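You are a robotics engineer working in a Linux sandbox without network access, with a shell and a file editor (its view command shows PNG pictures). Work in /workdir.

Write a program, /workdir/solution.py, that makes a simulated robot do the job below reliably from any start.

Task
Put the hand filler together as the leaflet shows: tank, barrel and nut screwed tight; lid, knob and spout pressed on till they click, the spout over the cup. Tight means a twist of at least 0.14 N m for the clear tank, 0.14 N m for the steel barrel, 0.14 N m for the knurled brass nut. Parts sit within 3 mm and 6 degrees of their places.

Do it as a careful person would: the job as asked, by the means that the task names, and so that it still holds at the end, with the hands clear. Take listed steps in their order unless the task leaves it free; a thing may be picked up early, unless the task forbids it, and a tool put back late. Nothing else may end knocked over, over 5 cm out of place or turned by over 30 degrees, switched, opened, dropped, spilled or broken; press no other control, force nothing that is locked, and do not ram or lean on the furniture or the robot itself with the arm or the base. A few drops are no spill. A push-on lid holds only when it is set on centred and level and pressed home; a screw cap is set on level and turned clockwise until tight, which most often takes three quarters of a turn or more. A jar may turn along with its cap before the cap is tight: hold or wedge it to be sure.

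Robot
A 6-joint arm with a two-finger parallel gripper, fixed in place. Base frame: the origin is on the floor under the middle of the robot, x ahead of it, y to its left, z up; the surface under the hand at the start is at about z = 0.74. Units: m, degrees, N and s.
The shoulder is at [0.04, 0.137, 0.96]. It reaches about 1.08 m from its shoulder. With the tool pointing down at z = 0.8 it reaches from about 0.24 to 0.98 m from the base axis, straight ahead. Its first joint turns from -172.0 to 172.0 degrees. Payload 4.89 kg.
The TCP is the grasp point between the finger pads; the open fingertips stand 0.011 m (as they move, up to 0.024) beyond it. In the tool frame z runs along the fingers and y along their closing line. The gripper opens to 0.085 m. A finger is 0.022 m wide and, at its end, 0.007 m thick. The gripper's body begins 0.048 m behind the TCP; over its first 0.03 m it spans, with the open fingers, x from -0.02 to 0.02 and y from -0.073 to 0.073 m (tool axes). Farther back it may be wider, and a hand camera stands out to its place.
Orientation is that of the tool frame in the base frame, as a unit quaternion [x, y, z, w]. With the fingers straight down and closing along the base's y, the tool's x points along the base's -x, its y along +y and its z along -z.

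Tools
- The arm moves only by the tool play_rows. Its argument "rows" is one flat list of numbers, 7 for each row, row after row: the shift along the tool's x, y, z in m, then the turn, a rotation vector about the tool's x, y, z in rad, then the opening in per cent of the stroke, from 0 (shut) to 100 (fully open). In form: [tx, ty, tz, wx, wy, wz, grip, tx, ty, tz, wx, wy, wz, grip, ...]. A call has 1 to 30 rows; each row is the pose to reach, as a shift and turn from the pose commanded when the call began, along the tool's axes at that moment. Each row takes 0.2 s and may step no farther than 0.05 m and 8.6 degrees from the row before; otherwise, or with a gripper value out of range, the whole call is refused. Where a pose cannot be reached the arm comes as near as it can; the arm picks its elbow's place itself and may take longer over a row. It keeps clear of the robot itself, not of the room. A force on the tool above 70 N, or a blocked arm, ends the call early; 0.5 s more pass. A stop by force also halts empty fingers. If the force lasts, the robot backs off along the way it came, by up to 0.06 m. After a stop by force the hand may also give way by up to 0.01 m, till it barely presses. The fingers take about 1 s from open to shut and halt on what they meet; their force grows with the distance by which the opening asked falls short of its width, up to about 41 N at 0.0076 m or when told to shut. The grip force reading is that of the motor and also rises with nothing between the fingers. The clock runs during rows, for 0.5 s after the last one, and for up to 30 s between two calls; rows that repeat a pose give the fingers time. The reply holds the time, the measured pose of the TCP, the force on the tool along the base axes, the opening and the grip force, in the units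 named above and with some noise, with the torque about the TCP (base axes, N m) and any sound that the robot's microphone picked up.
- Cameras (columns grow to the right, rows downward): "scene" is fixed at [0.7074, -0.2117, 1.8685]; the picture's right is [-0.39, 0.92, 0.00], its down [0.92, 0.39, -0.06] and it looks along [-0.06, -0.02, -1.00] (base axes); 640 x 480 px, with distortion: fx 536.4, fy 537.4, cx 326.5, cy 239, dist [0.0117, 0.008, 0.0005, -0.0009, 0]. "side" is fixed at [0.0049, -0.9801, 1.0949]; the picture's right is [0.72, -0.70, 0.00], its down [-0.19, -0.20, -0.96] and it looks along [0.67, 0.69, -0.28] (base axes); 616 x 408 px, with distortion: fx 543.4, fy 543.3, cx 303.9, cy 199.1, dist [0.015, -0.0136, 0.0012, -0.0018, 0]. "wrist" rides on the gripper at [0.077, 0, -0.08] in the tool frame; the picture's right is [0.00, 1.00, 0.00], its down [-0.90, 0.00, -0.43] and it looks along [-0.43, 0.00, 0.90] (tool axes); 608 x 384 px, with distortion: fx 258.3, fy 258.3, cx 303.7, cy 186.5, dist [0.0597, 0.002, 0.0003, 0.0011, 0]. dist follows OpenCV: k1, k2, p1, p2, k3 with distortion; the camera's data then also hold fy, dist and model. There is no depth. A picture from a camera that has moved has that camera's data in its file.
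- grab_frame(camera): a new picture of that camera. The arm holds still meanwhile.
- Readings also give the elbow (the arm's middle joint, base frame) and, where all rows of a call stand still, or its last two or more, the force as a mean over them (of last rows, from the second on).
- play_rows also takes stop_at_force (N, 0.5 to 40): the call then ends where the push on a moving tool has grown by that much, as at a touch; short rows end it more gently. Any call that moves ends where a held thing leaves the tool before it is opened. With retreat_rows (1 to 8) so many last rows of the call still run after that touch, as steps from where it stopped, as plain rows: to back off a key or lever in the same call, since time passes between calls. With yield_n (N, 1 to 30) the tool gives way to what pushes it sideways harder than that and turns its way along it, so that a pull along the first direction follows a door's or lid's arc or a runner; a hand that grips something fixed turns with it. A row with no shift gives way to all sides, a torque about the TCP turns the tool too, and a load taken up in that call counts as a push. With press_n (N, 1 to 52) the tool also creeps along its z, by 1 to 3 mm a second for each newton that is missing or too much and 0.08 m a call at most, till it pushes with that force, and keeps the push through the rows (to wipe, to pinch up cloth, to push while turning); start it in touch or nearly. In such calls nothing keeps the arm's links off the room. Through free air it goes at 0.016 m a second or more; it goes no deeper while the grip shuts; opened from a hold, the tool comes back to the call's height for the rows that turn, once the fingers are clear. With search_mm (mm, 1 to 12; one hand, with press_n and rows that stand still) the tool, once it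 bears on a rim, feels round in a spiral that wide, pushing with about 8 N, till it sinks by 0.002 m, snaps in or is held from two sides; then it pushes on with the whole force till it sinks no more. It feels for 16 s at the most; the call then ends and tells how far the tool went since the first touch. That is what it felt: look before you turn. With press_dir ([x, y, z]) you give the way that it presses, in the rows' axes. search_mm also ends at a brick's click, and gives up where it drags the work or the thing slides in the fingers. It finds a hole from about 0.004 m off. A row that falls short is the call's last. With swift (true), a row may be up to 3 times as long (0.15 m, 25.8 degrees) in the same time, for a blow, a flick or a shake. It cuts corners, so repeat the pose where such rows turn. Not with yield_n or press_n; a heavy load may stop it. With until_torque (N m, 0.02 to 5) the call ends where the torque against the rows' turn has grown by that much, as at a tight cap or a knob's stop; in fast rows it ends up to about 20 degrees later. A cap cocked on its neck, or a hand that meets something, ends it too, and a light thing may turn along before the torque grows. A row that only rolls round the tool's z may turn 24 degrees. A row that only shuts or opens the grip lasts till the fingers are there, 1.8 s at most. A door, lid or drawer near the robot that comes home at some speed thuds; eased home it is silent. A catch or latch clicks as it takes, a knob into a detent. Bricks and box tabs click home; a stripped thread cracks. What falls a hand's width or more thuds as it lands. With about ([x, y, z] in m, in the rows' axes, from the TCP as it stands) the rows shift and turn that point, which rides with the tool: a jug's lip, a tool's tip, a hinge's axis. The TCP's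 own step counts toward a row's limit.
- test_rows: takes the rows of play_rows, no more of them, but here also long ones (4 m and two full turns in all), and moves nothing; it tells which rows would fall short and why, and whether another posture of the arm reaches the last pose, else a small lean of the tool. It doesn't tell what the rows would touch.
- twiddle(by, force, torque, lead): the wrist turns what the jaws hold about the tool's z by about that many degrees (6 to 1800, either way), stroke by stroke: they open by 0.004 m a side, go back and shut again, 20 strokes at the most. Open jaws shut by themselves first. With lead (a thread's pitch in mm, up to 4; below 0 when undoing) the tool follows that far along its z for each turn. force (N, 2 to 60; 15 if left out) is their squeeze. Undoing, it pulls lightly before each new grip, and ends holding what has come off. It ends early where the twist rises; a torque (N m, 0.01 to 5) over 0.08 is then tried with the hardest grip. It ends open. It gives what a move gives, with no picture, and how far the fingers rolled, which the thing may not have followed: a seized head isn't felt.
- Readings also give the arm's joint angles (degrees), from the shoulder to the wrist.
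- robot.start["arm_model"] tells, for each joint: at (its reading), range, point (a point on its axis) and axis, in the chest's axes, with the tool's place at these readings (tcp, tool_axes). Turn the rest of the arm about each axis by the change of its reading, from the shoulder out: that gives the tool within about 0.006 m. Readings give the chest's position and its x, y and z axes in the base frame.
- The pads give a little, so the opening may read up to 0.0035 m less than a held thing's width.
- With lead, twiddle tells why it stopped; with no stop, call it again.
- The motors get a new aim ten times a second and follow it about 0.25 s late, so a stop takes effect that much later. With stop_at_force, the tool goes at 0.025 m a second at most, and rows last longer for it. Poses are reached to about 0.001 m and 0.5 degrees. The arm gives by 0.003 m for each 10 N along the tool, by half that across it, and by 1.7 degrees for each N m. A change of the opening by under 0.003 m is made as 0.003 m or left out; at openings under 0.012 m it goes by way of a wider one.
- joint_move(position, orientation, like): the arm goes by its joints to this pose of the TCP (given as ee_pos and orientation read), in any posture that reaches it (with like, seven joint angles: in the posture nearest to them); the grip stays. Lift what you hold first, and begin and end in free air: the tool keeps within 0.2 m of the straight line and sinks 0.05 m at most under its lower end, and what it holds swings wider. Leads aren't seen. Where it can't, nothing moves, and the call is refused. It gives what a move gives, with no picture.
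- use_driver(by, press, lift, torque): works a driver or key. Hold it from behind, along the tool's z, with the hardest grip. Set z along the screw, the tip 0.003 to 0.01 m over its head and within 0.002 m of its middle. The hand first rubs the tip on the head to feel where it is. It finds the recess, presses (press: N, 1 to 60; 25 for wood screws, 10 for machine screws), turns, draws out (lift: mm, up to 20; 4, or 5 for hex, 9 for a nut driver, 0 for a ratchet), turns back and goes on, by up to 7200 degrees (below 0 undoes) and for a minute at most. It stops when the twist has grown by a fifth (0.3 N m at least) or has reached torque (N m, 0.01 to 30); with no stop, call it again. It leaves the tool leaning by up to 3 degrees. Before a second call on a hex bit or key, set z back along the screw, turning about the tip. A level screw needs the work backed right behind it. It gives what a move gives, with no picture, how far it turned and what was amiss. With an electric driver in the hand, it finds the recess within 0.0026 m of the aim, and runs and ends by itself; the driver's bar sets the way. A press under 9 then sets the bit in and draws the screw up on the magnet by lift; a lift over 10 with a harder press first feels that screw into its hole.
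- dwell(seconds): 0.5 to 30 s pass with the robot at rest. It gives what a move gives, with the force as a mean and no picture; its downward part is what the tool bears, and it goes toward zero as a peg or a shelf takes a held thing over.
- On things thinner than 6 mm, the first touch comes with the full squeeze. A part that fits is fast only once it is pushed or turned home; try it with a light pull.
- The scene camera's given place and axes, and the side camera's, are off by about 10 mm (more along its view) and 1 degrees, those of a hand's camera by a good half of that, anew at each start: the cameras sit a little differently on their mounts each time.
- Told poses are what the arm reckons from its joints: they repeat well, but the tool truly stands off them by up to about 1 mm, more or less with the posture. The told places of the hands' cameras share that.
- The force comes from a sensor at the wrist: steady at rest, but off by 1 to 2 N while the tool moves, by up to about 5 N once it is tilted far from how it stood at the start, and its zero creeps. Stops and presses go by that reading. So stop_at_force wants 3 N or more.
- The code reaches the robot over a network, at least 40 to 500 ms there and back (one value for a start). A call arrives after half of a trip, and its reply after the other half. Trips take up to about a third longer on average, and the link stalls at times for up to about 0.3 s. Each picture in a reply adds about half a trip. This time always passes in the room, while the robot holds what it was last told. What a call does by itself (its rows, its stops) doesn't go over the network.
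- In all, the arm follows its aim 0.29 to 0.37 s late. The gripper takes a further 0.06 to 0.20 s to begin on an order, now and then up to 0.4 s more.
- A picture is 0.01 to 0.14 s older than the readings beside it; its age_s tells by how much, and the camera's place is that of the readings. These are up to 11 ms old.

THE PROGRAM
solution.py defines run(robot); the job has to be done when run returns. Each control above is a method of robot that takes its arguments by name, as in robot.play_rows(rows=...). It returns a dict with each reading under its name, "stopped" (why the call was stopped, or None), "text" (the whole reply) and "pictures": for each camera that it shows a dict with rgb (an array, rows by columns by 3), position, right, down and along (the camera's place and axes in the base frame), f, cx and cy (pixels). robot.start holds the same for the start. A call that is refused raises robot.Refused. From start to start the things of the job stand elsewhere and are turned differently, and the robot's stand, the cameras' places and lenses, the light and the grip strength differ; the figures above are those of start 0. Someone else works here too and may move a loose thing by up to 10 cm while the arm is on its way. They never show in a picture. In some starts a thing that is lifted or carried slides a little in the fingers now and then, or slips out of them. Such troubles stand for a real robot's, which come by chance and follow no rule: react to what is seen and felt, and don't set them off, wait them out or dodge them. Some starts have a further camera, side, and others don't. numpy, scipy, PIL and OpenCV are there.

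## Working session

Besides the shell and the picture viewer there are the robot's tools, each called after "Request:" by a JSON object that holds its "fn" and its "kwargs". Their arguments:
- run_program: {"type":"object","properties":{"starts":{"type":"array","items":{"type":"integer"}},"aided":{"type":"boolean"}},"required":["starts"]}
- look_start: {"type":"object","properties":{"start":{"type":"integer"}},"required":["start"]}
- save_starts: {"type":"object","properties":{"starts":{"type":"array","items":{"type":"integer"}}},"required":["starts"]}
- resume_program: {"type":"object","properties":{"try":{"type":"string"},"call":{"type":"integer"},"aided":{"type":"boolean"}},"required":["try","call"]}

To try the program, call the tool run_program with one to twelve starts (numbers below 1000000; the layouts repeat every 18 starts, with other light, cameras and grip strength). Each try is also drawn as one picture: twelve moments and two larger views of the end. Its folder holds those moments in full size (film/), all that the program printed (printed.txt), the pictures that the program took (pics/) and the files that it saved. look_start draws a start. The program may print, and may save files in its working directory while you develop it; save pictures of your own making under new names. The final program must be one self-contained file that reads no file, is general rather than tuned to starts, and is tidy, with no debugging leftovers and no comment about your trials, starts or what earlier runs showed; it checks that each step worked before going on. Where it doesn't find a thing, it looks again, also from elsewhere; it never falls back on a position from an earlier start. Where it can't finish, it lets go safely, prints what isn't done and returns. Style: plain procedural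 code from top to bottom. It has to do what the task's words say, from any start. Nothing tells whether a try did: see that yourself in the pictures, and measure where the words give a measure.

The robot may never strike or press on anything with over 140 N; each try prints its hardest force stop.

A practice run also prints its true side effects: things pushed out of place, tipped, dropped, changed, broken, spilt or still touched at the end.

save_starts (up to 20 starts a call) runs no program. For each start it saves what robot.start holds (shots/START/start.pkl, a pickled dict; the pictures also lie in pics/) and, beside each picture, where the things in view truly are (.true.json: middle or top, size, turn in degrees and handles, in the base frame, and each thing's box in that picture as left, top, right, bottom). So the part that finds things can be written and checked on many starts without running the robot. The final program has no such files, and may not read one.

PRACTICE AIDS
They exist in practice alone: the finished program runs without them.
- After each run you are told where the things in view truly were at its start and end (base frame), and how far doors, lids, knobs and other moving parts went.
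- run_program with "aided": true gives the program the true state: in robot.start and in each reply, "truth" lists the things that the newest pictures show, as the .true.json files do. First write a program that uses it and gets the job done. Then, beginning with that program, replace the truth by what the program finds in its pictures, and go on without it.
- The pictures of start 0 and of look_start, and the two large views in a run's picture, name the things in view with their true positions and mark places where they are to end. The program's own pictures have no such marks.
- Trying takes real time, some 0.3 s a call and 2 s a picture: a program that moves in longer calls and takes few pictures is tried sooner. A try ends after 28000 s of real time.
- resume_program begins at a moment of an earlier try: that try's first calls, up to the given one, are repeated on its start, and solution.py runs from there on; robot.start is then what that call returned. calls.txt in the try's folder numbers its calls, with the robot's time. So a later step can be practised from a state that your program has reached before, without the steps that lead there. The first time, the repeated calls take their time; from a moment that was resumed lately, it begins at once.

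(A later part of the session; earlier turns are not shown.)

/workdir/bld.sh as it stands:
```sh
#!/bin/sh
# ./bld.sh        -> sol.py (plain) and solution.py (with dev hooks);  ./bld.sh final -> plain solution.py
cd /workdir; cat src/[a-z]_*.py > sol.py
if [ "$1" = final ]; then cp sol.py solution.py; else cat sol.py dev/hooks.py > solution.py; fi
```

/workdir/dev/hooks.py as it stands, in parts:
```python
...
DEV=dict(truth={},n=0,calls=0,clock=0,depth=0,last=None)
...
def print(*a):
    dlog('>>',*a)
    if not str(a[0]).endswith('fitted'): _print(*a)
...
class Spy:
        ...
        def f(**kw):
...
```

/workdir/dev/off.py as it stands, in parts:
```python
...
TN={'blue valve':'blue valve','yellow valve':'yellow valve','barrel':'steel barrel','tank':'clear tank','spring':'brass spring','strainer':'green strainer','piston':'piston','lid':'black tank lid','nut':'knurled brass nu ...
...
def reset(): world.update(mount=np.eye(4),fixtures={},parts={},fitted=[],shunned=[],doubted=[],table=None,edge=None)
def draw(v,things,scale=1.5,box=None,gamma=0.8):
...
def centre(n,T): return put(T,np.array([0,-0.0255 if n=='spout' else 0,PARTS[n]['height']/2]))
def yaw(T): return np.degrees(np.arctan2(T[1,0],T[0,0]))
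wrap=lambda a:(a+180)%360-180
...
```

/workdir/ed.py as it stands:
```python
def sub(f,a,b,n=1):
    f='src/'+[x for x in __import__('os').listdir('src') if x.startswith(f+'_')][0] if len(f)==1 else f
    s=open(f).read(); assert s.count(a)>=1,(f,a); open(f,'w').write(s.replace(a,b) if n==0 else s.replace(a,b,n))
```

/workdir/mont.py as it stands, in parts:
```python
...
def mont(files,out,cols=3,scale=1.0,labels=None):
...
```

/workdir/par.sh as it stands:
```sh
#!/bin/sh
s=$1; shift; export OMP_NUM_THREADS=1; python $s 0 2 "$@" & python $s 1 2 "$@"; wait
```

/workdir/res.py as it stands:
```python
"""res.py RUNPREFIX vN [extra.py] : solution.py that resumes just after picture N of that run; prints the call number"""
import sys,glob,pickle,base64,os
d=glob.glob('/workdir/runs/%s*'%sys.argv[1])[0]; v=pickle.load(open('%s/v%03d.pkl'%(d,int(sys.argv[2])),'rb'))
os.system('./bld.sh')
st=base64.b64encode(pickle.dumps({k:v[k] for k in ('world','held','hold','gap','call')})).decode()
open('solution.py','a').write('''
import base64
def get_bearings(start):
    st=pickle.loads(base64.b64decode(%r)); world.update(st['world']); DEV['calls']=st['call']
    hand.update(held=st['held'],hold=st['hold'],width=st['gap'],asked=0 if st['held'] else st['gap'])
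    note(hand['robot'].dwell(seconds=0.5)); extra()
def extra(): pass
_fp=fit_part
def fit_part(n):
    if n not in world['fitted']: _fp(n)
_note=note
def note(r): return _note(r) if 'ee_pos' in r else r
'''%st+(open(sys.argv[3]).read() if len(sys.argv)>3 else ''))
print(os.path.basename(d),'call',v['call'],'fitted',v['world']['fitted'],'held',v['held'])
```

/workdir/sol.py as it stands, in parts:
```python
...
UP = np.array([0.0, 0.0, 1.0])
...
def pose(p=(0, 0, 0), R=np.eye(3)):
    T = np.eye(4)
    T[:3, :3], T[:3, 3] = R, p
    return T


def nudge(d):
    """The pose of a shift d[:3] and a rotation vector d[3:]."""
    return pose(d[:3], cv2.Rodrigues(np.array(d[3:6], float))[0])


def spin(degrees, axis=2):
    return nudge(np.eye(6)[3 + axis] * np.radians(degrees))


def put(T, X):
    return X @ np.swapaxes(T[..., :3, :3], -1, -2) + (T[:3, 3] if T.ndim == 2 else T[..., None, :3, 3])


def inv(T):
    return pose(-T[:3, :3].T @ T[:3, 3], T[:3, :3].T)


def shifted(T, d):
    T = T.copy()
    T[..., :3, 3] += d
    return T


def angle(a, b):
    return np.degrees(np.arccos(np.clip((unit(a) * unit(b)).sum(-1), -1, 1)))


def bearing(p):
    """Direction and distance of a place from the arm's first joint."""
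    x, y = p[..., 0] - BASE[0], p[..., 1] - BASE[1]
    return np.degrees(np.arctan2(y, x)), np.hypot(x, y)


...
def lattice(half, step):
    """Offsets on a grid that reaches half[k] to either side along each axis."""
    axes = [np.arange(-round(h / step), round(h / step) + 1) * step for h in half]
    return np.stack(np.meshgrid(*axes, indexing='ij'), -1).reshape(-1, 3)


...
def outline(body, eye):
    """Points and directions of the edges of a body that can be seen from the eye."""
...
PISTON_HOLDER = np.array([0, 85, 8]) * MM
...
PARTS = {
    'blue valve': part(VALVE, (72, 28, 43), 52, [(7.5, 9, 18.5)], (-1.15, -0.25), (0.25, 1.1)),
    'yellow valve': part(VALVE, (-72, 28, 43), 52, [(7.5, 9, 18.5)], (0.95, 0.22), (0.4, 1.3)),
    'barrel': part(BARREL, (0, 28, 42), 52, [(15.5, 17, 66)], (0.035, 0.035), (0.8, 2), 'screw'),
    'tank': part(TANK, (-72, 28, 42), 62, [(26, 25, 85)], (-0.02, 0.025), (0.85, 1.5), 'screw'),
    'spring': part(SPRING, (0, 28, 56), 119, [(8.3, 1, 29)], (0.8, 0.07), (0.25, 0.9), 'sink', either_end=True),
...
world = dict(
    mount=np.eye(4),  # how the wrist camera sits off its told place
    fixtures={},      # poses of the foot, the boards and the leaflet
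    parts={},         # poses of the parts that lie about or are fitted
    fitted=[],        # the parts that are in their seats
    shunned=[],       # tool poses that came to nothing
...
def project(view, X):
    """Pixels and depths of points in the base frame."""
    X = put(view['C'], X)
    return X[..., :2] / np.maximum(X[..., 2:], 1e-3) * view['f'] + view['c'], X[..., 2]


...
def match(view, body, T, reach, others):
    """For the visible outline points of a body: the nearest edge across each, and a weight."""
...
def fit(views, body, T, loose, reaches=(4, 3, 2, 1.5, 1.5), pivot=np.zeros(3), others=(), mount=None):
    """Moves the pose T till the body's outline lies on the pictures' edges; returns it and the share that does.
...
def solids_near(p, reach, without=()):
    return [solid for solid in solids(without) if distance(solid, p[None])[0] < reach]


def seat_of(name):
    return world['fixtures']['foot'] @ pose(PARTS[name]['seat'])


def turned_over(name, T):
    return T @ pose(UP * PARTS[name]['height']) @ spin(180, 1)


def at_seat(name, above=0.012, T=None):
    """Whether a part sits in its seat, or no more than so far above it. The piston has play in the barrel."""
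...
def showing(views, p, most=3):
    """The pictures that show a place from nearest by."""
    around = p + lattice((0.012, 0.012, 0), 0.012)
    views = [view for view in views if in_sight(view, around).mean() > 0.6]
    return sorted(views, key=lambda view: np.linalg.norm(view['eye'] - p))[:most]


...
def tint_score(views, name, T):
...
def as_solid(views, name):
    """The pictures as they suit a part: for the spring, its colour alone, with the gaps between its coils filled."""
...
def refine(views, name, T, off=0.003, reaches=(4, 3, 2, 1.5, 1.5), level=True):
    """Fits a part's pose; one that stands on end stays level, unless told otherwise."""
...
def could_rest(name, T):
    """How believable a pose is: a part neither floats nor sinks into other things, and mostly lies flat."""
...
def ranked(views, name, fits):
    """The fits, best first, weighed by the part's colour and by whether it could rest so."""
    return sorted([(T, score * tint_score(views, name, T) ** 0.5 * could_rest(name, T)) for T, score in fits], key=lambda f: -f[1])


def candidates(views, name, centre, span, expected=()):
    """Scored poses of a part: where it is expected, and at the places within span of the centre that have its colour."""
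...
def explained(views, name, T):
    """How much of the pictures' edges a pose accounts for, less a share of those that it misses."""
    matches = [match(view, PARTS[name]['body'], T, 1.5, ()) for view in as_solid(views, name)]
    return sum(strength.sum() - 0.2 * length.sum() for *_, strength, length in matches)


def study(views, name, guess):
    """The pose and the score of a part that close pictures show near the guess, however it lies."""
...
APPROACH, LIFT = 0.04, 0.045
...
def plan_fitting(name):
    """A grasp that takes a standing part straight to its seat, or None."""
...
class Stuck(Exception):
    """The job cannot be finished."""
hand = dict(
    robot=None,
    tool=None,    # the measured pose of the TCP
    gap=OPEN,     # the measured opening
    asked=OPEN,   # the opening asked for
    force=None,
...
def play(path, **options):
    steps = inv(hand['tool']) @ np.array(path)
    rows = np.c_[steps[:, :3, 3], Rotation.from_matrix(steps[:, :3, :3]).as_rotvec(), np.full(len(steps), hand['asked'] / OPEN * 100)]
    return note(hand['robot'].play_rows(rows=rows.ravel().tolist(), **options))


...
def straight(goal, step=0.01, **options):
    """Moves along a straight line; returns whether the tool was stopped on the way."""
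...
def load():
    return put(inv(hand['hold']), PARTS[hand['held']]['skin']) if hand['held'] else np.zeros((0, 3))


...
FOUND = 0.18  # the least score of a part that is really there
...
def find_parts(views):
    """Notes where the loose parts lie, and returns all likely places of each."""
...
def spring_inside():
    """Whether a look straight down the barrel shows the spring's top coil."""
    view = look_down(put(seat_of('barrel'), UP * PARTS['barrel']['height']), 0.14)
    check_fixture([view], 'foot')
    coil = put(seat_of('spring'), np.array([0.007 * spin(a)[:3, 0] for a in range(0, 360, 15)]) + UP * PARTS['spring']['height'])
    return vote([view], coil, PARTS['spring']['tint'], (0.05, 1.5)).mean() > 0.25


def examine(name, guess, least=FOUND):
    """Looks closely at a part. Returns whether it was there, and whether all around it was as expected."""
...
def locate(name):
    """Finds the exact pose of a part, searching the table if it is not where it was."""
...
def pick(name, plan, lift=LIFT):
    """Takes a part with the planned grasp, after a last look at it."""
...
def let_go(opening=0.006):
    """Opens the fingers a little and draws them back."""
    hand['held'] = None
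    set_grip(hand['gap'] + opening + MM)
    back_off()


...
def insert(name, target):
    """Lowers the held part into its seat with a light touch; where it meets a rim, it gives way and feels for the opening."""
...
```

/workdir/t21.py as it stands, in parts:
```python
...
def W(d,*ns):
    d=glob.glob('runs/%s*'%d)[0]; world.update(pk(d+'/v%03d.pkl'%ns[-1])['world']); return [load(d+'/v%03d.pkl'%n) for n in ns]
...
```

```bash
cd /workdir && cat > x.py <<'E'
def extra():
    name='spout'
    def rep(tag):
        T=inv(seat_of(name))@world['parts'][name]
        print(tag,'seen yaw %.1f'%np.degrees(np.arctan2(T[1,0],T[0,0])),'true',DEV['truth'].get('white spout'),DEV['truth'].get('filler foot',{}).get('turn'),DEV['truth'].get('filler foot',{}).get('centre'))
    locate(name); rep('before')
    plan=plan_fitting(name); pick(name,plan,0)
    goal=seat_of(name)@hand['hold']; goal[:3,3]=hand['tool'][:3,3]
    print('turn',np.degrees(Rotation.from_matrix(hand['tool'][:3,:3].T@goal[:3,:3]).as_rotvec()))
    start=hand['tool']; turn=Rotation.from_matrix(start[:3,:3].T@goal[:3,:3]).as_rotvec()
    for k in (0.25,0.5,0.75,1):
        r=play([start@nudge(np.r_[0,0,0,turn*k])]*3); print(r['stopped'],r['wrist_torque'],r['force'])
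    let_go(); locate(name); rep('after')
    raise Stuck('test')
E
python res.py 027_start125 124 x.py
```

```text
027_start125 call 501 fitted ['blue valve', 'yellow valve', 'barrel', 'tank', 'spring', 'strainer', 'piston', 'lid', 'nut', 'ring', 'knob', 'cup'] held None
```

Request:
{"fn": "resume_program", "kwargs": {"try": "027_start125", "call": 501, "aided": true}}

```text
start 125: the program ran to its end; ended at 1376 s after 23 calls; force stops 0; side effects: none; picture: runs/028_start125/film.png
truly, at the start (base frame, m): filler foot middle [0.664, -0.302, 0.766], turned 21.0 degrees; yellow valve middle [0.577, -0.032, 0.755], turned 159.0 degrees; blue valve middle [0.563, -0.555, 0.755], turned 37.0 degrees; green strainer middle [0.741, -0.106, 0.776], turned -128.0 degrees; brass spring middle [0.73, -0.724, 0.754], turned -178.0 degrees; piston middle [0.768, -0.625, 0.789], turned -90.0 degrees; red stop ring middle [0.842, -0.632, 0.746], turned 88.0 degrees; orange drip cup middle [0.655, -0.079, 0.764], turned -178.0 degrees; clear tank middle [0.713, 0.031, 0.772], turned -113.0 degrees; black tank lid middle [0.62, 0.033, 0.759], turned 12.0 degrees; steel barrel middle [0.73, -0.469, 0.755], turned 80.0 degrees; knurled brass nut middle [0.488, -0.524, 0.748], turned -6.0 degrees; black palm knob middle [0.422, -0.639, 0.751], turned 53.0 degrees; white spout middle [0.798, -0.499, 0.755], turned 75.0 degrees; filler parts board middle [0.681, -0.016, 0.749], turned -84.0 degrees
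truly, at the end (base frame, m): filler foot middle [0.664, -0.301, 0.766], turned 21.0 degrees; yellow valve middle [0.586, -0.301, 0.792], turned 135.0 degrees; blue valve middle [0.721, -0.25, 0.792], turned -1.0 degrees; green strainer middle [0.586, -0.301, 0.836], turned -149.0 degrees; brass spring middle [0.653, -0.276, 0.811], turned -141.0 degrees; piston middle [0.653, -0.275, 0.867], turned -83.0 degrees; red stop ring middle [0.653, -0.275, 0.871], turned 108.0 degrees; orange drip cup middle [0.744, -0.307, 0.765], turned 151.0 degrees; clear tank middle [0.586, -0.301, 0.825], turned 142.0 degrees; black tank lid middle [0.586, -0.301, 0.873], turned -19.0 degrees; steel barrel middle [0.653, -0.275, 0.821], turned 158.0 degrees; knurled brass nut middle [0.653, -0.275, 0.857], turned -61.0 degrees; black palm knob middle [0.653, -0.275, 0.907], turned 96.0 degrees; white spout middle [0.727, -0.274, 0.805], turned 14.0 degrees; hand filler leaflet middle [0.963, -0.292, 0.873], turned -85.0 degrees; filler parts board middle [0.681, -0.016, 0.749], turned -84.0 degrees
before seen yaw -0.8 true {'name': 'white spout', 'centre': [0.727, -0.274, 0.805], 'size': [0.03, 0.081, 0.045], 'yaw': 14.0, 'tilt': 0, 'foot_top_z': [0.782, 0.827]} None [0.664, -0.301, 0.766]
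turn [-0.7  0.2 -0.6]
None [-0.07, 0.04, 0.04] [-1.1, -1.0, 0.7]
None [-0.08, 0.07, 0.04] [-3.3, -1.2, 0.9]
None [-0.3, 0.25, 0.01] [-3.4, -3.3, 0.6]
None [-0.26, 0.27, 0.01] [-3.2, -3.5, 0.5]
after seen yaw -6.5 true {'name': 'white spout', 'centre': [0.727, -0.274, 0.805], 'size': [0.03, 0.081, 0.045], 'yaw': 14.0, 'tilt': 0, 'foot_top_z': [0.782, 0.827]} None [0.664, -0.301, 0.766]
Stopped: test. Not done: spout
END calls 524 clock 1376.1 cpu 7 fitted 12
```

```bash
cd /workdir && cat > x_.py <<'E'
from ed import sub
sub('d','''    both = [(T, score)] + ranked(views, name, [refine(views, name, turned_over(name, T))])
    return max((f for f in both if f[1] >= 0.7 * score), key=lambda f: explained(views, name, f[0]))''',
'''    rivals = [turned_over(name, T)] + [T @ spin(yaw) for yaw in (-12, -8, -4, 4, 8, 12) if not P['round']]
    fits = [(T, score)] + ranked(views, name, [refine(views, name, rival) for rival in rivals])
    return max((f for f in fits if f[1] >= 0.7 * score), key=lambda f: explained(views, name, f[0]))''')
E
python x_.py; python res.py 027_start125 124 x.py; cat > t27.py <<'E'
from t21 import *
import re
for d in sorted(glob.glob('runs/02[678]_*')):
    seen=set()
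    for l in open(d+'/log.txt'):
        m=re.search(r'study -> (spout) \d.* v(\d+)',l)
        if not m or m[2] in seen: continue
        seen.add(m[2]); v=int(m[2]); vs=W(d[5:],v-1,v); t=vs[1]['truth'].get('white spout')
        if not t or 'spout' not in world['parts'] or t['tilt']>5 or 'start112' in d: continue
        T,s=study(vs,'spout',world['parts']['spout'])
        print(d[5:],v,'%.2f'%s,'yaw err %.1f'%wrap(yaw(T)-t['yaw']),'old',l.split('spout')[1][:30],flush=True)
E
OMP_NUM_THREADS=1 timeout 500 python t27.py
```

```text
027_start125 call 501 fitted ['blue valve', 'yellow valve', 'barrel', 'tank', 'spring', 'strainer', 'piston', 'lid', 'nut', 'ring', 'knob', 'cup'] held None
026_start108 103 0.45 yaw err -2.1 old  0.47 err [-1.1 -0.6  0.7] lea
026_start108 107 0.43 yaw err -0.4 old  0.43 err [-0.6 -0.2  0.1] lea
026_start110 144 0.37 yaw err 1.3 old  0.37 err [0.1 0.2 0.5] lean 0
026_start110 148 0.41 yaw err 0.4 old  0.40 err [-0.4  1.1 -1.1] lea
026_start120 120 0.45 yaw err 1.0 old  0.45 err [ 0.5 -0.8  0.2] lea
026_start120 124 0.33 yaw err -0.3 old  0.33 err [ 0.3 -0.8 -0.5] lea
026_start121 131 0.49 yaw err -0.1 old  0.49 err [-0.6  0.2 -0.1] lea
026_start121 135 0.46 yaw err 0.1 old  0.37 err [-0.6  0.8 -0.6] lea
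027_start116 105 0.57 yaw err -0.2 old  0.57 err [-0.  -0.1  0.9] lea
027_start116 109 0.48 yaw err 0.1 old  0.49 err [-0.5 -0.8  0.2] lea
027_start117 112 0.00 yaw err -150.7 old  0.00 err [-27.3  73.7  -1.2] 
027_start117 114 0.37 yaw err -0.3 old  0.30 err [ 2.  -0.9  0.7] lea
027_start117 118 0.49 yaw err 0.7 old  0.48 err [ 1.3  0.  -0.9] lea
027_start119 96 0.41 yaw err 1.9 old  0.40 err [-1.1  0.2  0.1] lea
027_start119 100 0.45 yaw err -0.6 old  0.44 err [-0.4 -0.9 -0.5] lea
027_start122 105 0.38 yaw err 1.4 old  0.38 err [-0.2 -1.6  0.6] lea
027_start122 109 0.31 yaw err 1.0 old  0.32 err [-1.1 -0.1 -0.8] lea
027_start123 99 0.41 yaw err 0.9 old  0.41 err [-0.3 -0.6 -0.5] lea
027_start123 103 0.39 yaw err 0.6 old  0.39 err [-0.3 -1.1 -1.5] lea
027_start124 28 0.57 yaw err -102.9 old  0.60 err [-25.8  25.5   0.3] 
027_start124 57 0.53 yaw err 1.6 old  0.54 err [1.  0.5 0. ] lean 0
027_start124 93 0.52 yaw err 0.7 old  0.52 err [-0.2 -0.3  0.4] lea
027_start124 97 0.45 yaw err -0.4 old  0.45 err [ 0.6 -0.3 -0.7] lea
027_start125 117 0.52 yaw err 0.1 old  0.52 err [-0.4  0.3  0.3] lea
027_start125 120 0.07 yaw err 84.1 old  0.07 err [ 15.7  -1.7 -11.7] 
027_start125 124 0.43 yaw err 0.3 old  0.36 err [-1.9 -0.1 -0.8] lea
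027_start125 141 0.49 yaw err -0.3 old  0.49 err [-0.1  0.4  1.1] lea
027_start125 145 0.44 yaw err 1.5 old  0.44 err [ 0.9  0.1 -1. ] lea
028_start125 2 0.42 yaw err 0.1 old  0.35 err [ 2.7  1.  -0.5] lea
028_start125 5 0.46 yaw err 0.5 old  0.46 err [ 0.7 -0.1 -0.6] lea
```

Request:
{"fn": "resume_program", "kwargs": {"try": "027_start125", "call": 501, "aided": true}}

```text
start 125: the program ran to its end; ended at 1378 s after 23 calls; force stops 0; side effects: none; picture: runs/029_start125/film.png
truly, at the start (base frame, m): filler foot middle [0.664, -0.302, 0.766], turned 21.0 degrees; yellow valve middle [0.577, -0.032, 0.755], turned 159.0 degrees; blue valve middle [0.563, -0.555, 0.755], turned 37.0 degrees; green strainer middle [0.741, -0.106, 0.776], turned -128.0 degrees; brass spring middle [0.73, -0.724, 0.754], turned -178.0 degrees; piston middle [0.768, -0.625, 0.789], turned -90.0 degrees; red stop ring middle [0.842, -0.632, 0.746], turned 88.0 degrees; orange drip cup middle [0.655, -0.079, 0.764], turned -178.0 degrees; clear tank middle [0.713, 0.031, 0.772], turned -113.0 degrees; black tank lid middle [0.62, 0.033, 0.759], turned 12.0 degrees; steel barrel middle [0.73, -0.469, 0.755], turned 80.0 degrees; knurled brass nut middle [0.488, -0.524, 0.748], turned -6.0 degrees; black palm knob middle [0.422, -0.639, 0.751], turned 53.0 degrees; white spout middle [0.798, -0.499, 0.755], turned 75.0 degrees; filler parts board middle [0.681, -0.016, 0.749], turned -84.0 degrees
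truly, at the end (base frame, m): filler foot middle [0.664, -0.301, 0.766], turned 21.0 degrees; green strainer middle [0.586, -0.301, 0.836], turned -149.0 degrees; piston middle [0.653, -0.275, 0.867], turned -83.0 degrees; red stop ring middle [0.653, -0.275, 0.871], turned 108.0 degrees; orange drip cup middle [0.744, -0.307, 0.765], turned 151.0 degrees; clear tank middle [0.586, -0.301, 0.825], turned 142.0 degrees; black tank lid middle [0.586, -0.301, 0.873], turned -19.0 degrees; steel barrel middle [0.653, -0.275, 0.821], turned 158.0 degrees; knurled brass nut middle [0.653, -0.275, 0.857], turned -61.0 degrees; black palm knob middle [0.653, -0.275, 0.907], turned 96.0 degrees; white spout middle [0.729, -0.274, 0.804], turned 17.0 degrees; hand filler leaflet middle [0.963, -0.292, 0.873], turned -85.0 degrees; filler parts board middle [0.681, -0.016, 0.749], turned -84.0 degrees; filler fittings board middle [0.683, -0.625, 0.755], turned -90.0 degrees
before seen yaw -6.7 true {'name': 'white spout', 'centre': [0.727, -0.274, 0.805], 'size': [0.03, 0.081, 0.045], 'yaw': 14.0, 'tilt': 0, 'foot_top_z': [0.782, 0.827]} None [0.664, -0.301, 0.766]
turn [-1.2  1.2 -7. ]
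None [-0.01, -0.05, -0.21] [-1.9, 0.8, 0.4]
None [0.02, 0.03, -0.32] [-5.2, 0.9, 3.3]
None [-0.1, 0.06, -0.42] [-8.5, 0.8, 3.7]
None [-0.19, 0.16, -0.55] [-9.6, 0.4, 3.6]
after seen yaw -3.2 true {'name': 'white spout', 'centre': [0.729, -0.274, 0.804], 'size': [0.03, 0.081, 0.045], 'yaw': 17.0, 'tilt': 0, 'foot_top_z': [0.782, 0.827]} None [0.664, -0.301, 0.766]
Stopped: test. Not done: spout
END calls 524 clock 1378.4 cpu 7 fitted 12
```

```bash
cd /workdir && cat > x_.py <<'E'
from ed import sub
sub('d',"def at_seat(name, above=0.012, T=None):","def at_seat(name, above=0.012, T=None, any_way=False):")
sub('d',"0 if P['round'] else angle(T[:3, 0], np.eye(3)[0]))","0 if P['round'] or any_way else angle(T[:3, 0], np.eye(3)[0]))")
sub('g','''            started = at_seat(name) and P['fit'] == 'screw'
            pick(name, plan, 0 if started else LIFT)
            if not started:
                insert(name, plan['target'])
''','''            started = P['fit'] in ('screw', 'press') and at_seat(name, any_way=True)
            pick(name, plan, 0 if started else LIFT)
            if not started:
                insert(name, plan['target'])
            elif not P['round']:
                straight(shifted(plan['target'], UP * (plan['part'] - plan['target'])[2, 3]) @ plan['hold'])
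''')
sub('g','''            if name == 'piston' and 'fittings board' in world['fixtures']:
                expected.append(world['fixtures']['fittings board'] @ pose(PISTON_HOLDER))
''','''            if name == 'piston' and 'fittings board' in world['fixtures']:
                expected.append(world['fixtures']['fittings board'] @ pose(PISTON_HOLDER))
''')
E
python x_.py; ./bld.sh; sleep 420; cat o1.txt; pgrep -f t26.py; python -c "
import pickle
for k in (0,1): o=pickle.load(open('sc%d.pkl'%k,'rb')); print(len(o),o[-1]['d'] if isinstance(o[-1],dict) else '')"
```

```text
396 runs/027_start125
345 runs/027_start124
```

```bash
cd /workdir && cat > t28.py <<'E'
from t21 import *
O=pk('sc%s.pkl'%sys.argv[1]); last=None
for o in O:
    if (o['d'],o['v'])!=last: vs=W(o['d'][5:],o['v']-1,o['v']); last=(o['d'],o['v']); keep=dict(world['parts'])
    n,T=o['name'],o['T']; P=PARTS[n]; o['views']=[]
    others=solids_near(put(T,P['middle']),0.09,(n,'tank'))
    for v in as_solid(vs,n):
        X,uv,across,strength,length=match(v,P['body'],T,1.5,others)
        miss=((project(v,put(T,X))[0]-uv)*across).sum(1)
        o['views'].append(dict(X=X,across=across,hit=strength/(1+(miss/0.6)**2),length=length,full=len(outline(P['body'],put(inv(T),v['eye']))[0])))
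    o['tint']=tint_score(vs,n,T); o['rest']=could_rest(n,T); o['tints']=[tint_score([v],n,T) for v in vs]
pickle.dump(O,open('ft%s.pkl'%sys.argv[1],'wb'))
E
./par.sh t28.py; cat > t29.py <<'E'
from dev.off import *
O=pk('ft0.pkl')+pk('ft1.pkl')
def pooled(o): return sum(v['hit'].sum() for v in o['views'])/(sum(v['length'].sum() for v in o['views'])+8)
def geo(o): return np.prod([(v['hit'].sum()+0.8)/(v['length'].sum()+8) for v in o['views']])**0.5
def mn(o): return min([(v['hit'].sum()+0.8)/(v['length'].sum()+8) for v in o['views']])
def bins(o,nb=4,p=0.5):
    r=[]
    for v in o['views']:
        k=(np.round(np.arctan2(v['across'][:,1],v['across'][:,0])/np.pi*nb)%nb).astype(int)
        h=np.bincount(k,v['hit'],nb); l=np.bincount(k,v['length'],nb)
        r.append((np.log((h+0.3)/(l+3))*(l+3)**p).sum()/((l+3)**p).sum())
    return np.exp(np.mean(r))
def weak(o):
    r=[]
    for v in o['views']:
        a=v['across']; H=a.T@(a*v['hit'][:,None]); L=a.T@(a*v['length'][:,None])+np.eye(2)*4
        r.append(np.sqrt(max(np.linalg.det(H+np.eye(2)*0.4)/np.linalg.det(L),0)))
    return np.prod(r)**0.5
for f in (pooled,geo,mn,bins,lambda o:bins(o,6,0),weak):
    print(f.__name__)
    S=lambda o:f(o)*o['tint']**0.5*o['rest']
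    for n in PARTS:
        t=sorted(S(o) for o in O if o['name']==n and o['true']); F=sorted(S(o) for o in O if o['name']==n and o['e']>15)
        if n in ('barrel','tank','piston','spout','spring','strainer','knob','blue valve'): print('  %-12s true n=%d'%(n,len(t)),np.round(t[:4],2),'med %.2f'%np.median(t),'| false n=%d'%len(F),np.round(F[-6:],2))
E
python t29.py
```

```text
pooled
  blue valve   true n=32 [0.32 0.32 0.35 0.35] med 0.40 | false n=0 []
  barrel       true n=63 [0.25 0.26 0.29 0.3 ] med 0.39 | false n=11 [0.12 0.12 0.12 0.12 0.12 0.14]
  tank         true n=51 [0.21 0.25 0.25 0.26] med 0.40 | false n=38 [0.18 0.19 0.2  0.2  0.2  0.22]
  spring       true n=23 [0.26 0.32 0.33 0.34] med 0.39 | false n=1 [0.14]
  strainer     true n=29 [0.25 0.26 0.28 0.29] med 0.37 | false n=2 [0. 0.]
  piston       true n=38 [0.23 0.26 0.26 0.27] med 0.30 | false n=76 [0.26 0.27 0.27 0.33 0.35 0.42]
  knob         true n=42 [0.28 0.35 0.4  0.4 ] med 0.51 | false n=14 [0.29 0.5  0.51 0.52 0.53 0.54]
  spout        true n=53 [0.3  0.31 0.34 0.36] med 0.52 | false n=87 [0.27 0.29 0.35 0.39 0.44 0.6 ]
geo
  blue valve   true n=32 [0.3  0.31 0.34 0.34] med 0.39 | false n=0 []
  barrel       true n=63 [0.24 0.25 0.29 0.29] med 0.39 | false n=11 [0.07 0.11 0.12 0.12 0.13 0.15]
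  tank         true n=51 [0.2  0.24 0.25 0.25] med 0.39 | false n=38 [0.15 0.15 0.16 0.16 0.17 0.17]
  spring       true n=23 [0.25 0.3  0.33 0.33] med 0.37 | false n=1 [0.07]
  strainer     true n=29 [0.24 0.26 0.26 0.29] med 0.36 | false n=2 [0. 0.]
  piston       true n=38 [0.22 0.25 0.26 0.26] med 0.29 | false n=76 [0.21 0.21 0.22 0.25 0.27 0.34]
  knob         true n=42 [0.28 0.34 0.38 0.39] med 0.50 | false n=14 [0.25 0.49 0.5  0.51 0.52 0.53]
  spout        true n=53 [0.28 0.3  0.32 0.35] med 0.50 | false n=87 [0.18 0.18 0.19 0.35 0.41 0.57]
mn
  blue valve   true n=32 [0.26 0.29 0.32 0.32] med 0.37 | false n=0 []
  barrel       true n=63 [0.19 0.21 0.27 0.28] med 0.35 | false n=11 [0.04 0.1  0.11 0.11 0.11 0.11]
  tank         true n=51 [0.15 0.17 0.21 0.22] med 0.37 | false n=38 [0.12 0.13 0.13 0.13 0.15 0.15]
  spring       true n=23 [0.24 0.25 0.26 0.3 ] med 0.35 | false n=1 [0.03]
  strainer     true n=29 [0.18 0.19 0.19 0.2 ] med 0.28 | false n=2 [0. 0.]
  piston       true n=38 [0.21 0.23 0.23 0.24] med 0.28 | false n=76 [0.19 0.2  0.2  0.2  0.24 0.26]
  knob         true n=42 [0.27 0.31 0.32 0.33] med 0.48 | false n=14 [0.2  0.47 0.48 0.5  0.51 0.51]
  spout        true n=53 [0.18 0.26 0.29 0.29] med 0.47 | false n=87 [0.17 0.18 0.18 0.33 0.37 0.54]
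bins
  blue valve   true n=32 [0.29 0.3  0.32 0.32] med 0.36 | false n=0 []
  barrel       true n=63 [0.23 0.25 0.27 0.27] med 0.37 | false n=11 [0.07 0.09 0.09 0.1  0.1  0.11]
  tank         true n=51 [0.19 0.24 0.24 0.25] med 0.38 | false n=38 [0.12 0.14 0.14 0.14 0.15 0.15]
  spring       true n=23 [0.21 0.23 0.27 0.28] med 0.35 | false n=1 [0.06]
  strainer     true n=29 [0.22 0.23 0.25 0.27] med 0.35 | false n=2 [0. 0.]
  piston       true n=38 [0.2  0.24 0.24 0.24] med 0.28 | false n=76 [0.16 0.17 0.17 0.19 0.22 0.23]
  knob         true n=42 [0.26 0.33 0.34 0.36] med 0.48 | false n=14 [0.15 0.48 0.49 0.5  0.51 0.52]
  spout        true n=53 [0.27 0.29 0.31 0.34] med 0.46 | false n=87 [0.12 0.14 0.17 0.31 0.36 0.51]
<lambda>
  blue valve   true n=32 [0.24 0.26 0.27 0.28] med 0.34 | false n=0 []
  barrel       true n=63 [0.18 0.2  0.22 0.22] med 0.32 | false n=11 [0.06 0.07 0.07 0.07 0.08 0.1 ]
  tank         true n=51 [0.18 0.23 0.23 0.24] med 0.37 | false n=38 [0.12 0.12 0.12 0.12 0.13 0.13]
  spring       true n=23 [0.15 0.19 0.21 0.23] med 0.31 | false n=1 [0.05]
  strainer     true n=29 [0.22 0.22 0.23 0.25] med 0.33 | false n=2 [0. 0.]
  piston       true n=38 [0.18 0.21 0.21 0.21] med 0.26 | false n=76 [0.13 0.14 0.14 0.14 0.15 0.17]
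  knob         true n=42 [0.25 0.28 0.3  0.32] med 0.46 | false n=14 [0.11 0.47 0.48 0.49 0.49 0.5 ]
  spout        true n=53 [0.23 0.26 0.29 0.3 ] med 0.39 | false n=87 [0.11 0.11 0.11 0.22 0.28 0.46]
weak
  blue valve   true n=32 [0.3  0.31 0.34 0.34] med 0.39 | false n=0 []
  barrel       true n=63 [0.24 0.25 0.29 0.29] med 0.38 | false n=11 [0.07 0.11 0.11 0.11 0.11 0.12]
  tank         true n=51 [0.2  0.24 0.25 0.25] med 0.39 | false n=38 [0.14 0.14 0.14 0.15 0.16 0.16]
  spring       true n=23 [0.24 0.25 0.31 0.32] med 0.38 | false n=1 [0.06]
  strainer     true n=29 [0.23 0.24 0.26 0.28] med 0.36 | false n=2 [0. 0.]
  piston       true n=38 [0.21 0.25 0.26 0.26] med 0.30 | false n=76 [0.18 0.18 0.19 0.19 0.23 0.28]
  knob         true n=42 [0.27 0.34 0.36 0.38] med 0.50 | false n=14 [0.16 0.49 0.5  0.51 0.52 0.53]
  spout        true n=53 [0.29 0.31 0.32 0.36] med 0.50 | false n=87 [0.14 0.14 0.18 0.36 0.42 0.55]
```

```bash
cd /workdir && cat >> t29.py <<'E'
for o in O:
    s=bins(o,6,0)*o['tint']**0.5*o['rest']
    if (not o['true'] and s>0.16) or (o['true'] and s<0.2): print(o['name'],o['true'],o['d'][5:],o['v'],'%.2f e %.0f dl %.0f'%(s,o['e'],o['dl']),o['main'],[(len(v['X']),v['full']) for v in o['views']],'tint %.2f rest %.2f'%(o['tint'],o['rest']))
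E
python t29.py | tail -n +55
```

```text
tank True 026_start110 64 0.18 e 2 dl 0 True [(326, 326), (330, 330)] tint 0.50 rest 0.97
piston False 026_start110 93 0.17 e 999 dl 0 False [(127, 165), (159, 178)] tint 0.72 rest 0.90
spout False 026_start110 113 0.22 e 37 dl 0 True [(145, 270), (63, 183)] tint 0.37 rest 0.99
spout False 026_start110 116 0.28 e 51 dl 0 True [(220, 269), (101, 192)] tint 0.65 rest 1.00
piston True 026_start114 73 0.18 e 1 dl 0 True [(133, 203), (133, 202)] tint 0.20 rest 1.00
spring True 026_start120 53 0.15 e 2 dl 3 True [(85, 92), (85, 93)] tint 0.78 rest 0.81
spout False 026_start120 95 0.43 e 14 dl 0 True [(175, 274), (113, 229)] tint 0.91 rest 1.00
spring True 027_start123 28 0.19 e 1 dl 0 True [(90, 90), (93, 93)] tint 0.82 rest 0.88
knob False 026_start111 127 0.47 e 999 dl 0 True [(188, 188), (188, 188)] tint 0.84 rest 0.94
knob False 026_start111 132 0.50 e 999 dl 0 True [(188, 188), (188, 188)] tint 0.87 rest 0.95
knob False 026_start111 137 0.49 e 999 dl 0 True [(188, 188), (188, 188)] tint 0.86 rest 0.95
knob False 026_start111 142 0.48 e 999 dl 0 True [(188, 188), (189, 189)] tint 0.84 rest 0.95
knob False 026_start111 152 0.49 e 999 dl 0 True [(188, 188), (188, 188)] tint 0.86 rest 0.94
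barrel True 026_start115 35 0.18 e 2 dl 0 True [(225, 225), (224, 224)] tint 0.68 rest 0.98
piston False 027_start117 28 0.19 e 5 dl 0 True [(16, 196), (56, 191)] tint 0.84 rest 1.00
spout False 027_start124 28 0.46 e 36 dl 0 True [(140, 225), (59, 207)] tint 0.87 rest 1.00
```

```bash
cd /workdir && cat > x_.py <<'E'
from ed import sub
sub('d','''def refine(views, name, T, off=0.003, reaches=(4, 3, 2, 1.5, 1.5), level=True):
    """Fits a part's pose; one that stands on end stays level, unless told otherwise."""
    P = PARTS[name]
    lean = 0 if level and abs(T[2, 2]) > 0.9999 else 0.12
    loose = [off, off, off, lean, lean, 0 if P['round'] and not lean else 0.15]
    others = solids_near(put(T, P['middle']), 0.09, (name, 'tank'))
    return fit(as_solid(views, name), P['body'], T, loose, reaches, P['middle'], others)
''','''def refine(views, name, T, off=0.003, level=True):
    """A part's fitted pose, and how well the edges bear it out in every picture and every direction.

    A part that stands on end stays level, unless told otherwise."""
    P, views = PARTS[name], as_solid(views, name)
    lean = 0 if level and abs(T[2, 2]) > 0.9999 else 0.12
    loose = [off, off, off, lean, lean, 0 if P['round'] and not lean else 0.15]
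    others = solids_near(put(T, P['middle']), 0.09, (name, 'tank'))
    T = fit(views, P['body'], T, loose, pivot=P['middle'], others=others)[0]
    shares = []
    for view in views:
        X, uv, across, strength, length = match(view, P['body'], T, 1.5, others)
        miss = ((project(view, put(T, X))[0] - uv) * across).sum(1)
        heading = np.round(np.arctan2(across[:, 1], across[:, 0]) / np.pi * 6).astype(int) % 6
        shares.append((np.bincount(heading, strength / (1 + (miss / 0.6) ** 2), 6) + 0.3) / (np.bincount(heading, length, 6) + 3))
    return T, np.exp(np.log(shares).mean())
''')
sub('d',"if near else [(T, 0.25)]","if near else [(T, 0.2)]")
sub('d',"    rivals = [turned_over(name, T)] +","    rivals = [guess, turned_over(name, T)] +")
sub('g',"FOUND = 0.18 ","FOUND = 0.145 ")
sub('g',"expected) if score > 0.1]","expected) if score > 0.5 * FOUND]")
sub('g',"    if score < 0.7 * FOUND:\n        world['shunned']","    if score < 0.125:\n        world['shunned']")
sub('g',"    if score < 1.5 * FOUND:\n","    if score < (least if at_seat(name, T=T) else 1.5 * FOUND):\n")
sub('g','''            if name == 'piston' and 'fittings board' in world['fixtures']:
''','''            if name == list(PARTS)[len(world['fitted'])] and world['carried']:
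                expected.append(seat_of(name))
            if name == 'piston' and 'fittings board' in world['fixtures']:
''')
E
python x_.py; grep -n "refine(" src/*.py; cat t8.py t8r.py | head -60
```

```text
src/d_finding.py:170:def refine(views, name, T, off=0.003, level=True):
src/d_finding.py:201:    return [refine(views, name, T) for score, T in tried[:6] if score > 0.7 * tried[0][0]]
src/d_finding.py:245:        found += [(T, 1.5 * score) for T, score in ranked(near, name, [refine(near, name, T, 0.002)])] if near else [(T, 0.2)]
src/d_finding.py:259:    fits = [refine(views, name, guess), refine(views, name, guess, level=False)]
src/d_finding.py:268:    fits = [(T, score)] + ranked(views, name, [refine(views, name, rival) for rival in rivals])
from dev.off import *
W=pickle.load(open('worlds.pkl','rb'))
sel=RUNS[int(sys.argv[1])::int(sys.argv[2])]
ORDER=['cup','lid','strainer','ring','nut','knob','blue valve','yellow valve','spout','tank','barrel','piston','spring']
out={}
for d in sel:
    reset(); world.update(W[d]); t0=time.time()
    V=[load(f) for f in sorted(glob.glob(d+'/*survey.pkl'))]
    T={}
    for v in V: T.update(v['truth'])
    for n in ORDER:
        t1=time.time()
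        c=candidates(V,n,world['fixtures']['foot'][:3,3],0.72)
        if c: world['parts'][n]=c[0][0]
        t=T.get(TN[n])
        e=[np.linalg.norm(centre(n,A)-t['centre'])*1000 for A,s in c]
        wrong=[s for (A,s),x in zip(c,e) if x>25]
        out[d,n]=dict(e=e[0] if c else 999,s=c[0][1] if c else 0,wrong=max(wrong+[0]),t=time.time()-t1,tilt=t.get('tilt'))
    for n in ORDER:
        C=[load(f) for f in sorted(glob.glob(d+'/*_'+TN[n].replace(' ','_')+'.pkl'))][:2]
        t=C[0]['truth'].get(TN[n]) or T[TN[n]]; t1=time.time()
        if n not in world['parts']: continue
        A,s=study(C,n,world['parts'][n]); world['parts'][n]=A
        out[d,n].update(A=A,e2=(centre(n,A)-t['centre'])*1000,s2=s,lean=angle(A[:3,2],UP),tilt=t.get('tilt'),t2=time.time()-t1,truth=t)
    out[d]=pickle.loads(pickle.dumps(world))
pickle.dump(out,open('o%s.pkl'%sys.argv[1],'wb'))
from dev.off import *
O={**pk('o0.pkl'),**pk('o1.pkl')}
for n in PARTS:
    R=[(d,O[d,n]) for d in RUNS if (d,n) in O]
    good=[r for d,r in R if r['e']<20]
    print('%-13s survey ok %d/%d s %.2f..%.2f wrong max %.2f t %.1f | close s %.2f..%.2f err med %.1f t %.1f'%(n,len(good),len(R),min(r['s'] for r in good),max(r['s'] for r in good),max(r['wrong'] for d,r in R),np.mean([r['t'] for d,r in R]),min(r['s2'] for r in good),max(r['s2'] for r in good),np.median([np.linalg.norm(r['e2']) for r in good]),np.mean([r['t2'] for r in good])))
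    for d,r in R:
        if r['e']>20 or np.linalg.norm(r['e2'])>2.2 or abs(r['lean']-r['tilt'])>3: print('        ',d[-7:],'e %.0f s %.2f wrong %.2f'%(r['e'],r['s'],r['wrong']),'e2',r.get('e2',np.zeros(3)).round(1),'s2 %.2f lean %.0f tilt %s'%(r.get('s2',0),r.get('lean',0),r['tilt']))
```

```bash
cd /workdir && cat > x_.py <<'E'
from ed import sub
sub('g','''            if name == list(PARTS)[len(world['fitted'])] and world['carried']:
                expected.append(seat_of(name))
''','')
sub('g','''    world['parts'][name] = guess
    p = put(guess, P['middle'])
''','''    world['parts'][name] = guess
    if name == 'spring' and at_seat(name) and spring_inside():
        return True, True
    p = put(guess, P['middle'])
''')
sub('g','''    if name == 'spring' and name in world['parts'] and at_seat(name) and spring_inside():
        return
    if name in world['parts'] and all''','''    if name in world['parts'] and all''')
sub('g','''                return
    raise Stuck(f'the {name} was not found')''','''                return
        if examine(name, seat_of(name))[0]:
            return
    raise Stuck(f'the {name} was not found')''')
sub('g','''    if not views:
        return False, True
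''','''    if not views:
        del world['parts'][name]
        return False, True
''')
E
python x_.py; ./bld.sh; cat > t30.py <<'E'
"""first survey of runs: rank of the true place"""
from dev.off import *
import re
for d in sorted(glob.glob('runs/02[67]_*'))[int(sys.argv[1])::2]:
    if 'start112' in d: continue
    fs=sorted(glob.glob(d+'/v0[0-2]*.pkl')); ws=[pk(f)['world'] for f in fs]
    cl=[k for k,w in enumerate(ws) if w['table'] is not None and not w['parts']]
    reset(); world.update(ws[cl[-1]+1]); world['parts']={}
    V=[load(f) for f in fs[cl[0]-8:cl[0]]]; T={}
    for v in V: T.update(v['truth'])
    sc={}; _c=sol.candidates
    def spy(v,n,*a): sc[n]=_c(v,n,*a); return sc[n]
    sol.candidates=spy; find_parts(V); sol.candidates=_c
    msg=''
    for n in PARTS:
        if TN[n] not in T: msg+=' %s:?'%n; continue
        e=[np.linalg.norm(centre(n,A)-T[TN[n]]['centre'])*1000 for A,s in sc[n]]
        t=max([s for (A,s),x in zip(sc[n],e) if x<20]+[0]); f=max([s for (A,s),x in zip(sc[n],e) if x>=20]+[0])
        if t<0.17 or f>0.6*t: msg+=' | %s %.2f/%.2f'%(n,t,f)
    print(d[5:],msg,flush=True)
E
timeout 570 ./par.sh t30.py
```

```text
026_start109  | piston 0.31/0.19 | spout 0.00/0.21
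026_start108  | spring 0.00/0.11 | piston 0.33/0.23 | spout 0.27/0.17
026_start111  | yellow valve 0.30/0.26 | spout 0.35/0.23
026_start110 
026_start115  | piston 0.29/0.29
026_start114 
026_start121  | spout 0.00/0.34
026_start120  | tank 0.21/0.18 | spring 0.11/0.00
027_start116  | barrel 0.30/0.21
027_start117 
027_start119  | piston 0.33/0.22
027_start122  | piston 0.28/0.18
027_start123  | piston 0.32/0.27
027_start124  | piston 0.26/0.22 | spout 0.58/0.35
027_start125  | yellow valve 0.52/0.33
```

```bash
cd /workdir && cat > t31.py <<'E'
from dev.off import *
ims=[]
for r,n in (('026_start109','spout'),('026_start108','spring'),('026_start121','spout'),('026_start120','spring')):
    d='runs/'+r; fs=sorted(glob.glob(d+'/v0[0-2]*.pkl')); ws=[pk(f)['world'] for f in fs]
    cl=[k for k,w in enumerate(ws) if w['table'] is not None and not w['parts']]
    reset(); world.update(ws[cl[-1]+1]); old=world['parts'].get(n); world['parts'].pop(n,None)
    V=[load(f) for f in fs[cl[0]-8:cl[0]]]; T={}
    for v in V: T.update(v['truth'])
    t=T[TN[n]]; p=np.array(t['centre']); print(r,n,t,'r %.2f'%bearing(p)[1],'old err',None if old is None else (centre(n,old)-p)*1000)
    c=candidates(V,n,world['fixtures']['foot'][:3,3],0.76); print([(round(s,2),((centre(n,A)-p)*1000).round(),round(angle(A[:3,2],UP))) for A,s in c])
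    for v in showing(V,p,2): ims.append(draw(v,[(PARTS[n]['body'],A) for A,s in c[:2]],380,p+lattice((.06,.06,0),.06)))
mont(ims,'v/a.png',4)
E
OMP_NUM_THREADS=1 python t31.py
```

```text
026_start109 spout {'name': 'white spout', 'centre': [0.747, 0.795, 0.75], 'size': [0.03, 0.081, 0.045], 'yaw': 54.0, 'tilt': 90, 'foot_top_z': [0.727, 0.772]} r 1.05 old err [ 2.8416 -0.7681 -0.0186]
[(np.float64(0.17), array([ 3., -1., -0.]), 87), (np.float64(0.08), array([-468., -329.,   55.]), 0), (np.float64(0.06), array([-443., -194.,   43.]), 91), (np.float64(0.02), array([-480.,  -33.,   12.]), 0), (np.float64(0.01), array([-623.,  -49.,   -0.]), 92), (np.float64(0.01), array([-344.,  -37.,   13.]), 0), (np.float64(0.0), array([-526.,    4.,   -1.]), 91)]
026_start108 spring {'name': 'brass spring', 'centre': [0.835, -0.656, 0.765], 'size': [0.017, 0.017, 0.03], 'yaw': 125.0, 'tilt': 0, 'foot_top_z': [0.75, 0.78]} r 1.02 old err [  8.4653  -3.6044 -10.2324]
[(np.float64(0.11), array([ 14., -13., -17.]), 90)]
026_start121 spout {'name': 'white spout', 'centre': [1.058, 0.005, 0.756], 'size': [0.03, 0.081, 0.045], 'yaw': -42.0, 'tilt': 90, 'foot_top_z': [0.739, 0.773]} r 1.00 old err [ 38.4129 -34.452   -6.0901]
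[(np.float64(0.34), array([ 38., -34.,  -6.]), 89), (np.float64(0.08), array([-378.,  332.,   37.]), 91), (np.float64(0.08), array([-306.,  226.,   37.]), 87), (np.float64(0.02), array([-153.,  318.,    7.]), 180), (np.float64(0.02), array([-281.,  452.,    6.]), 180), (np.float64(0.01), array([-297.,  454.,    7.]), 0), (np.float64(0.0), array([-29., 233.,  -6.]), 90), (np.float64(0.0), array([-195.,  379.,    7.]), 0)]
026_start120 spring {'name': 'brass spring', 'centre': [0.752, -0.486, 0.762], 'size': [0.017, 0.017, 0.03], 'yaw': -18.0, 'tilt': 43, 'foot_top_z': [0.744, 0.78]} r 0.85 old err [ 2.4761 -3.8487 -7.781 ]
[(np.float64(0.11), array([ 2., -4., -8.]), 89)]
```

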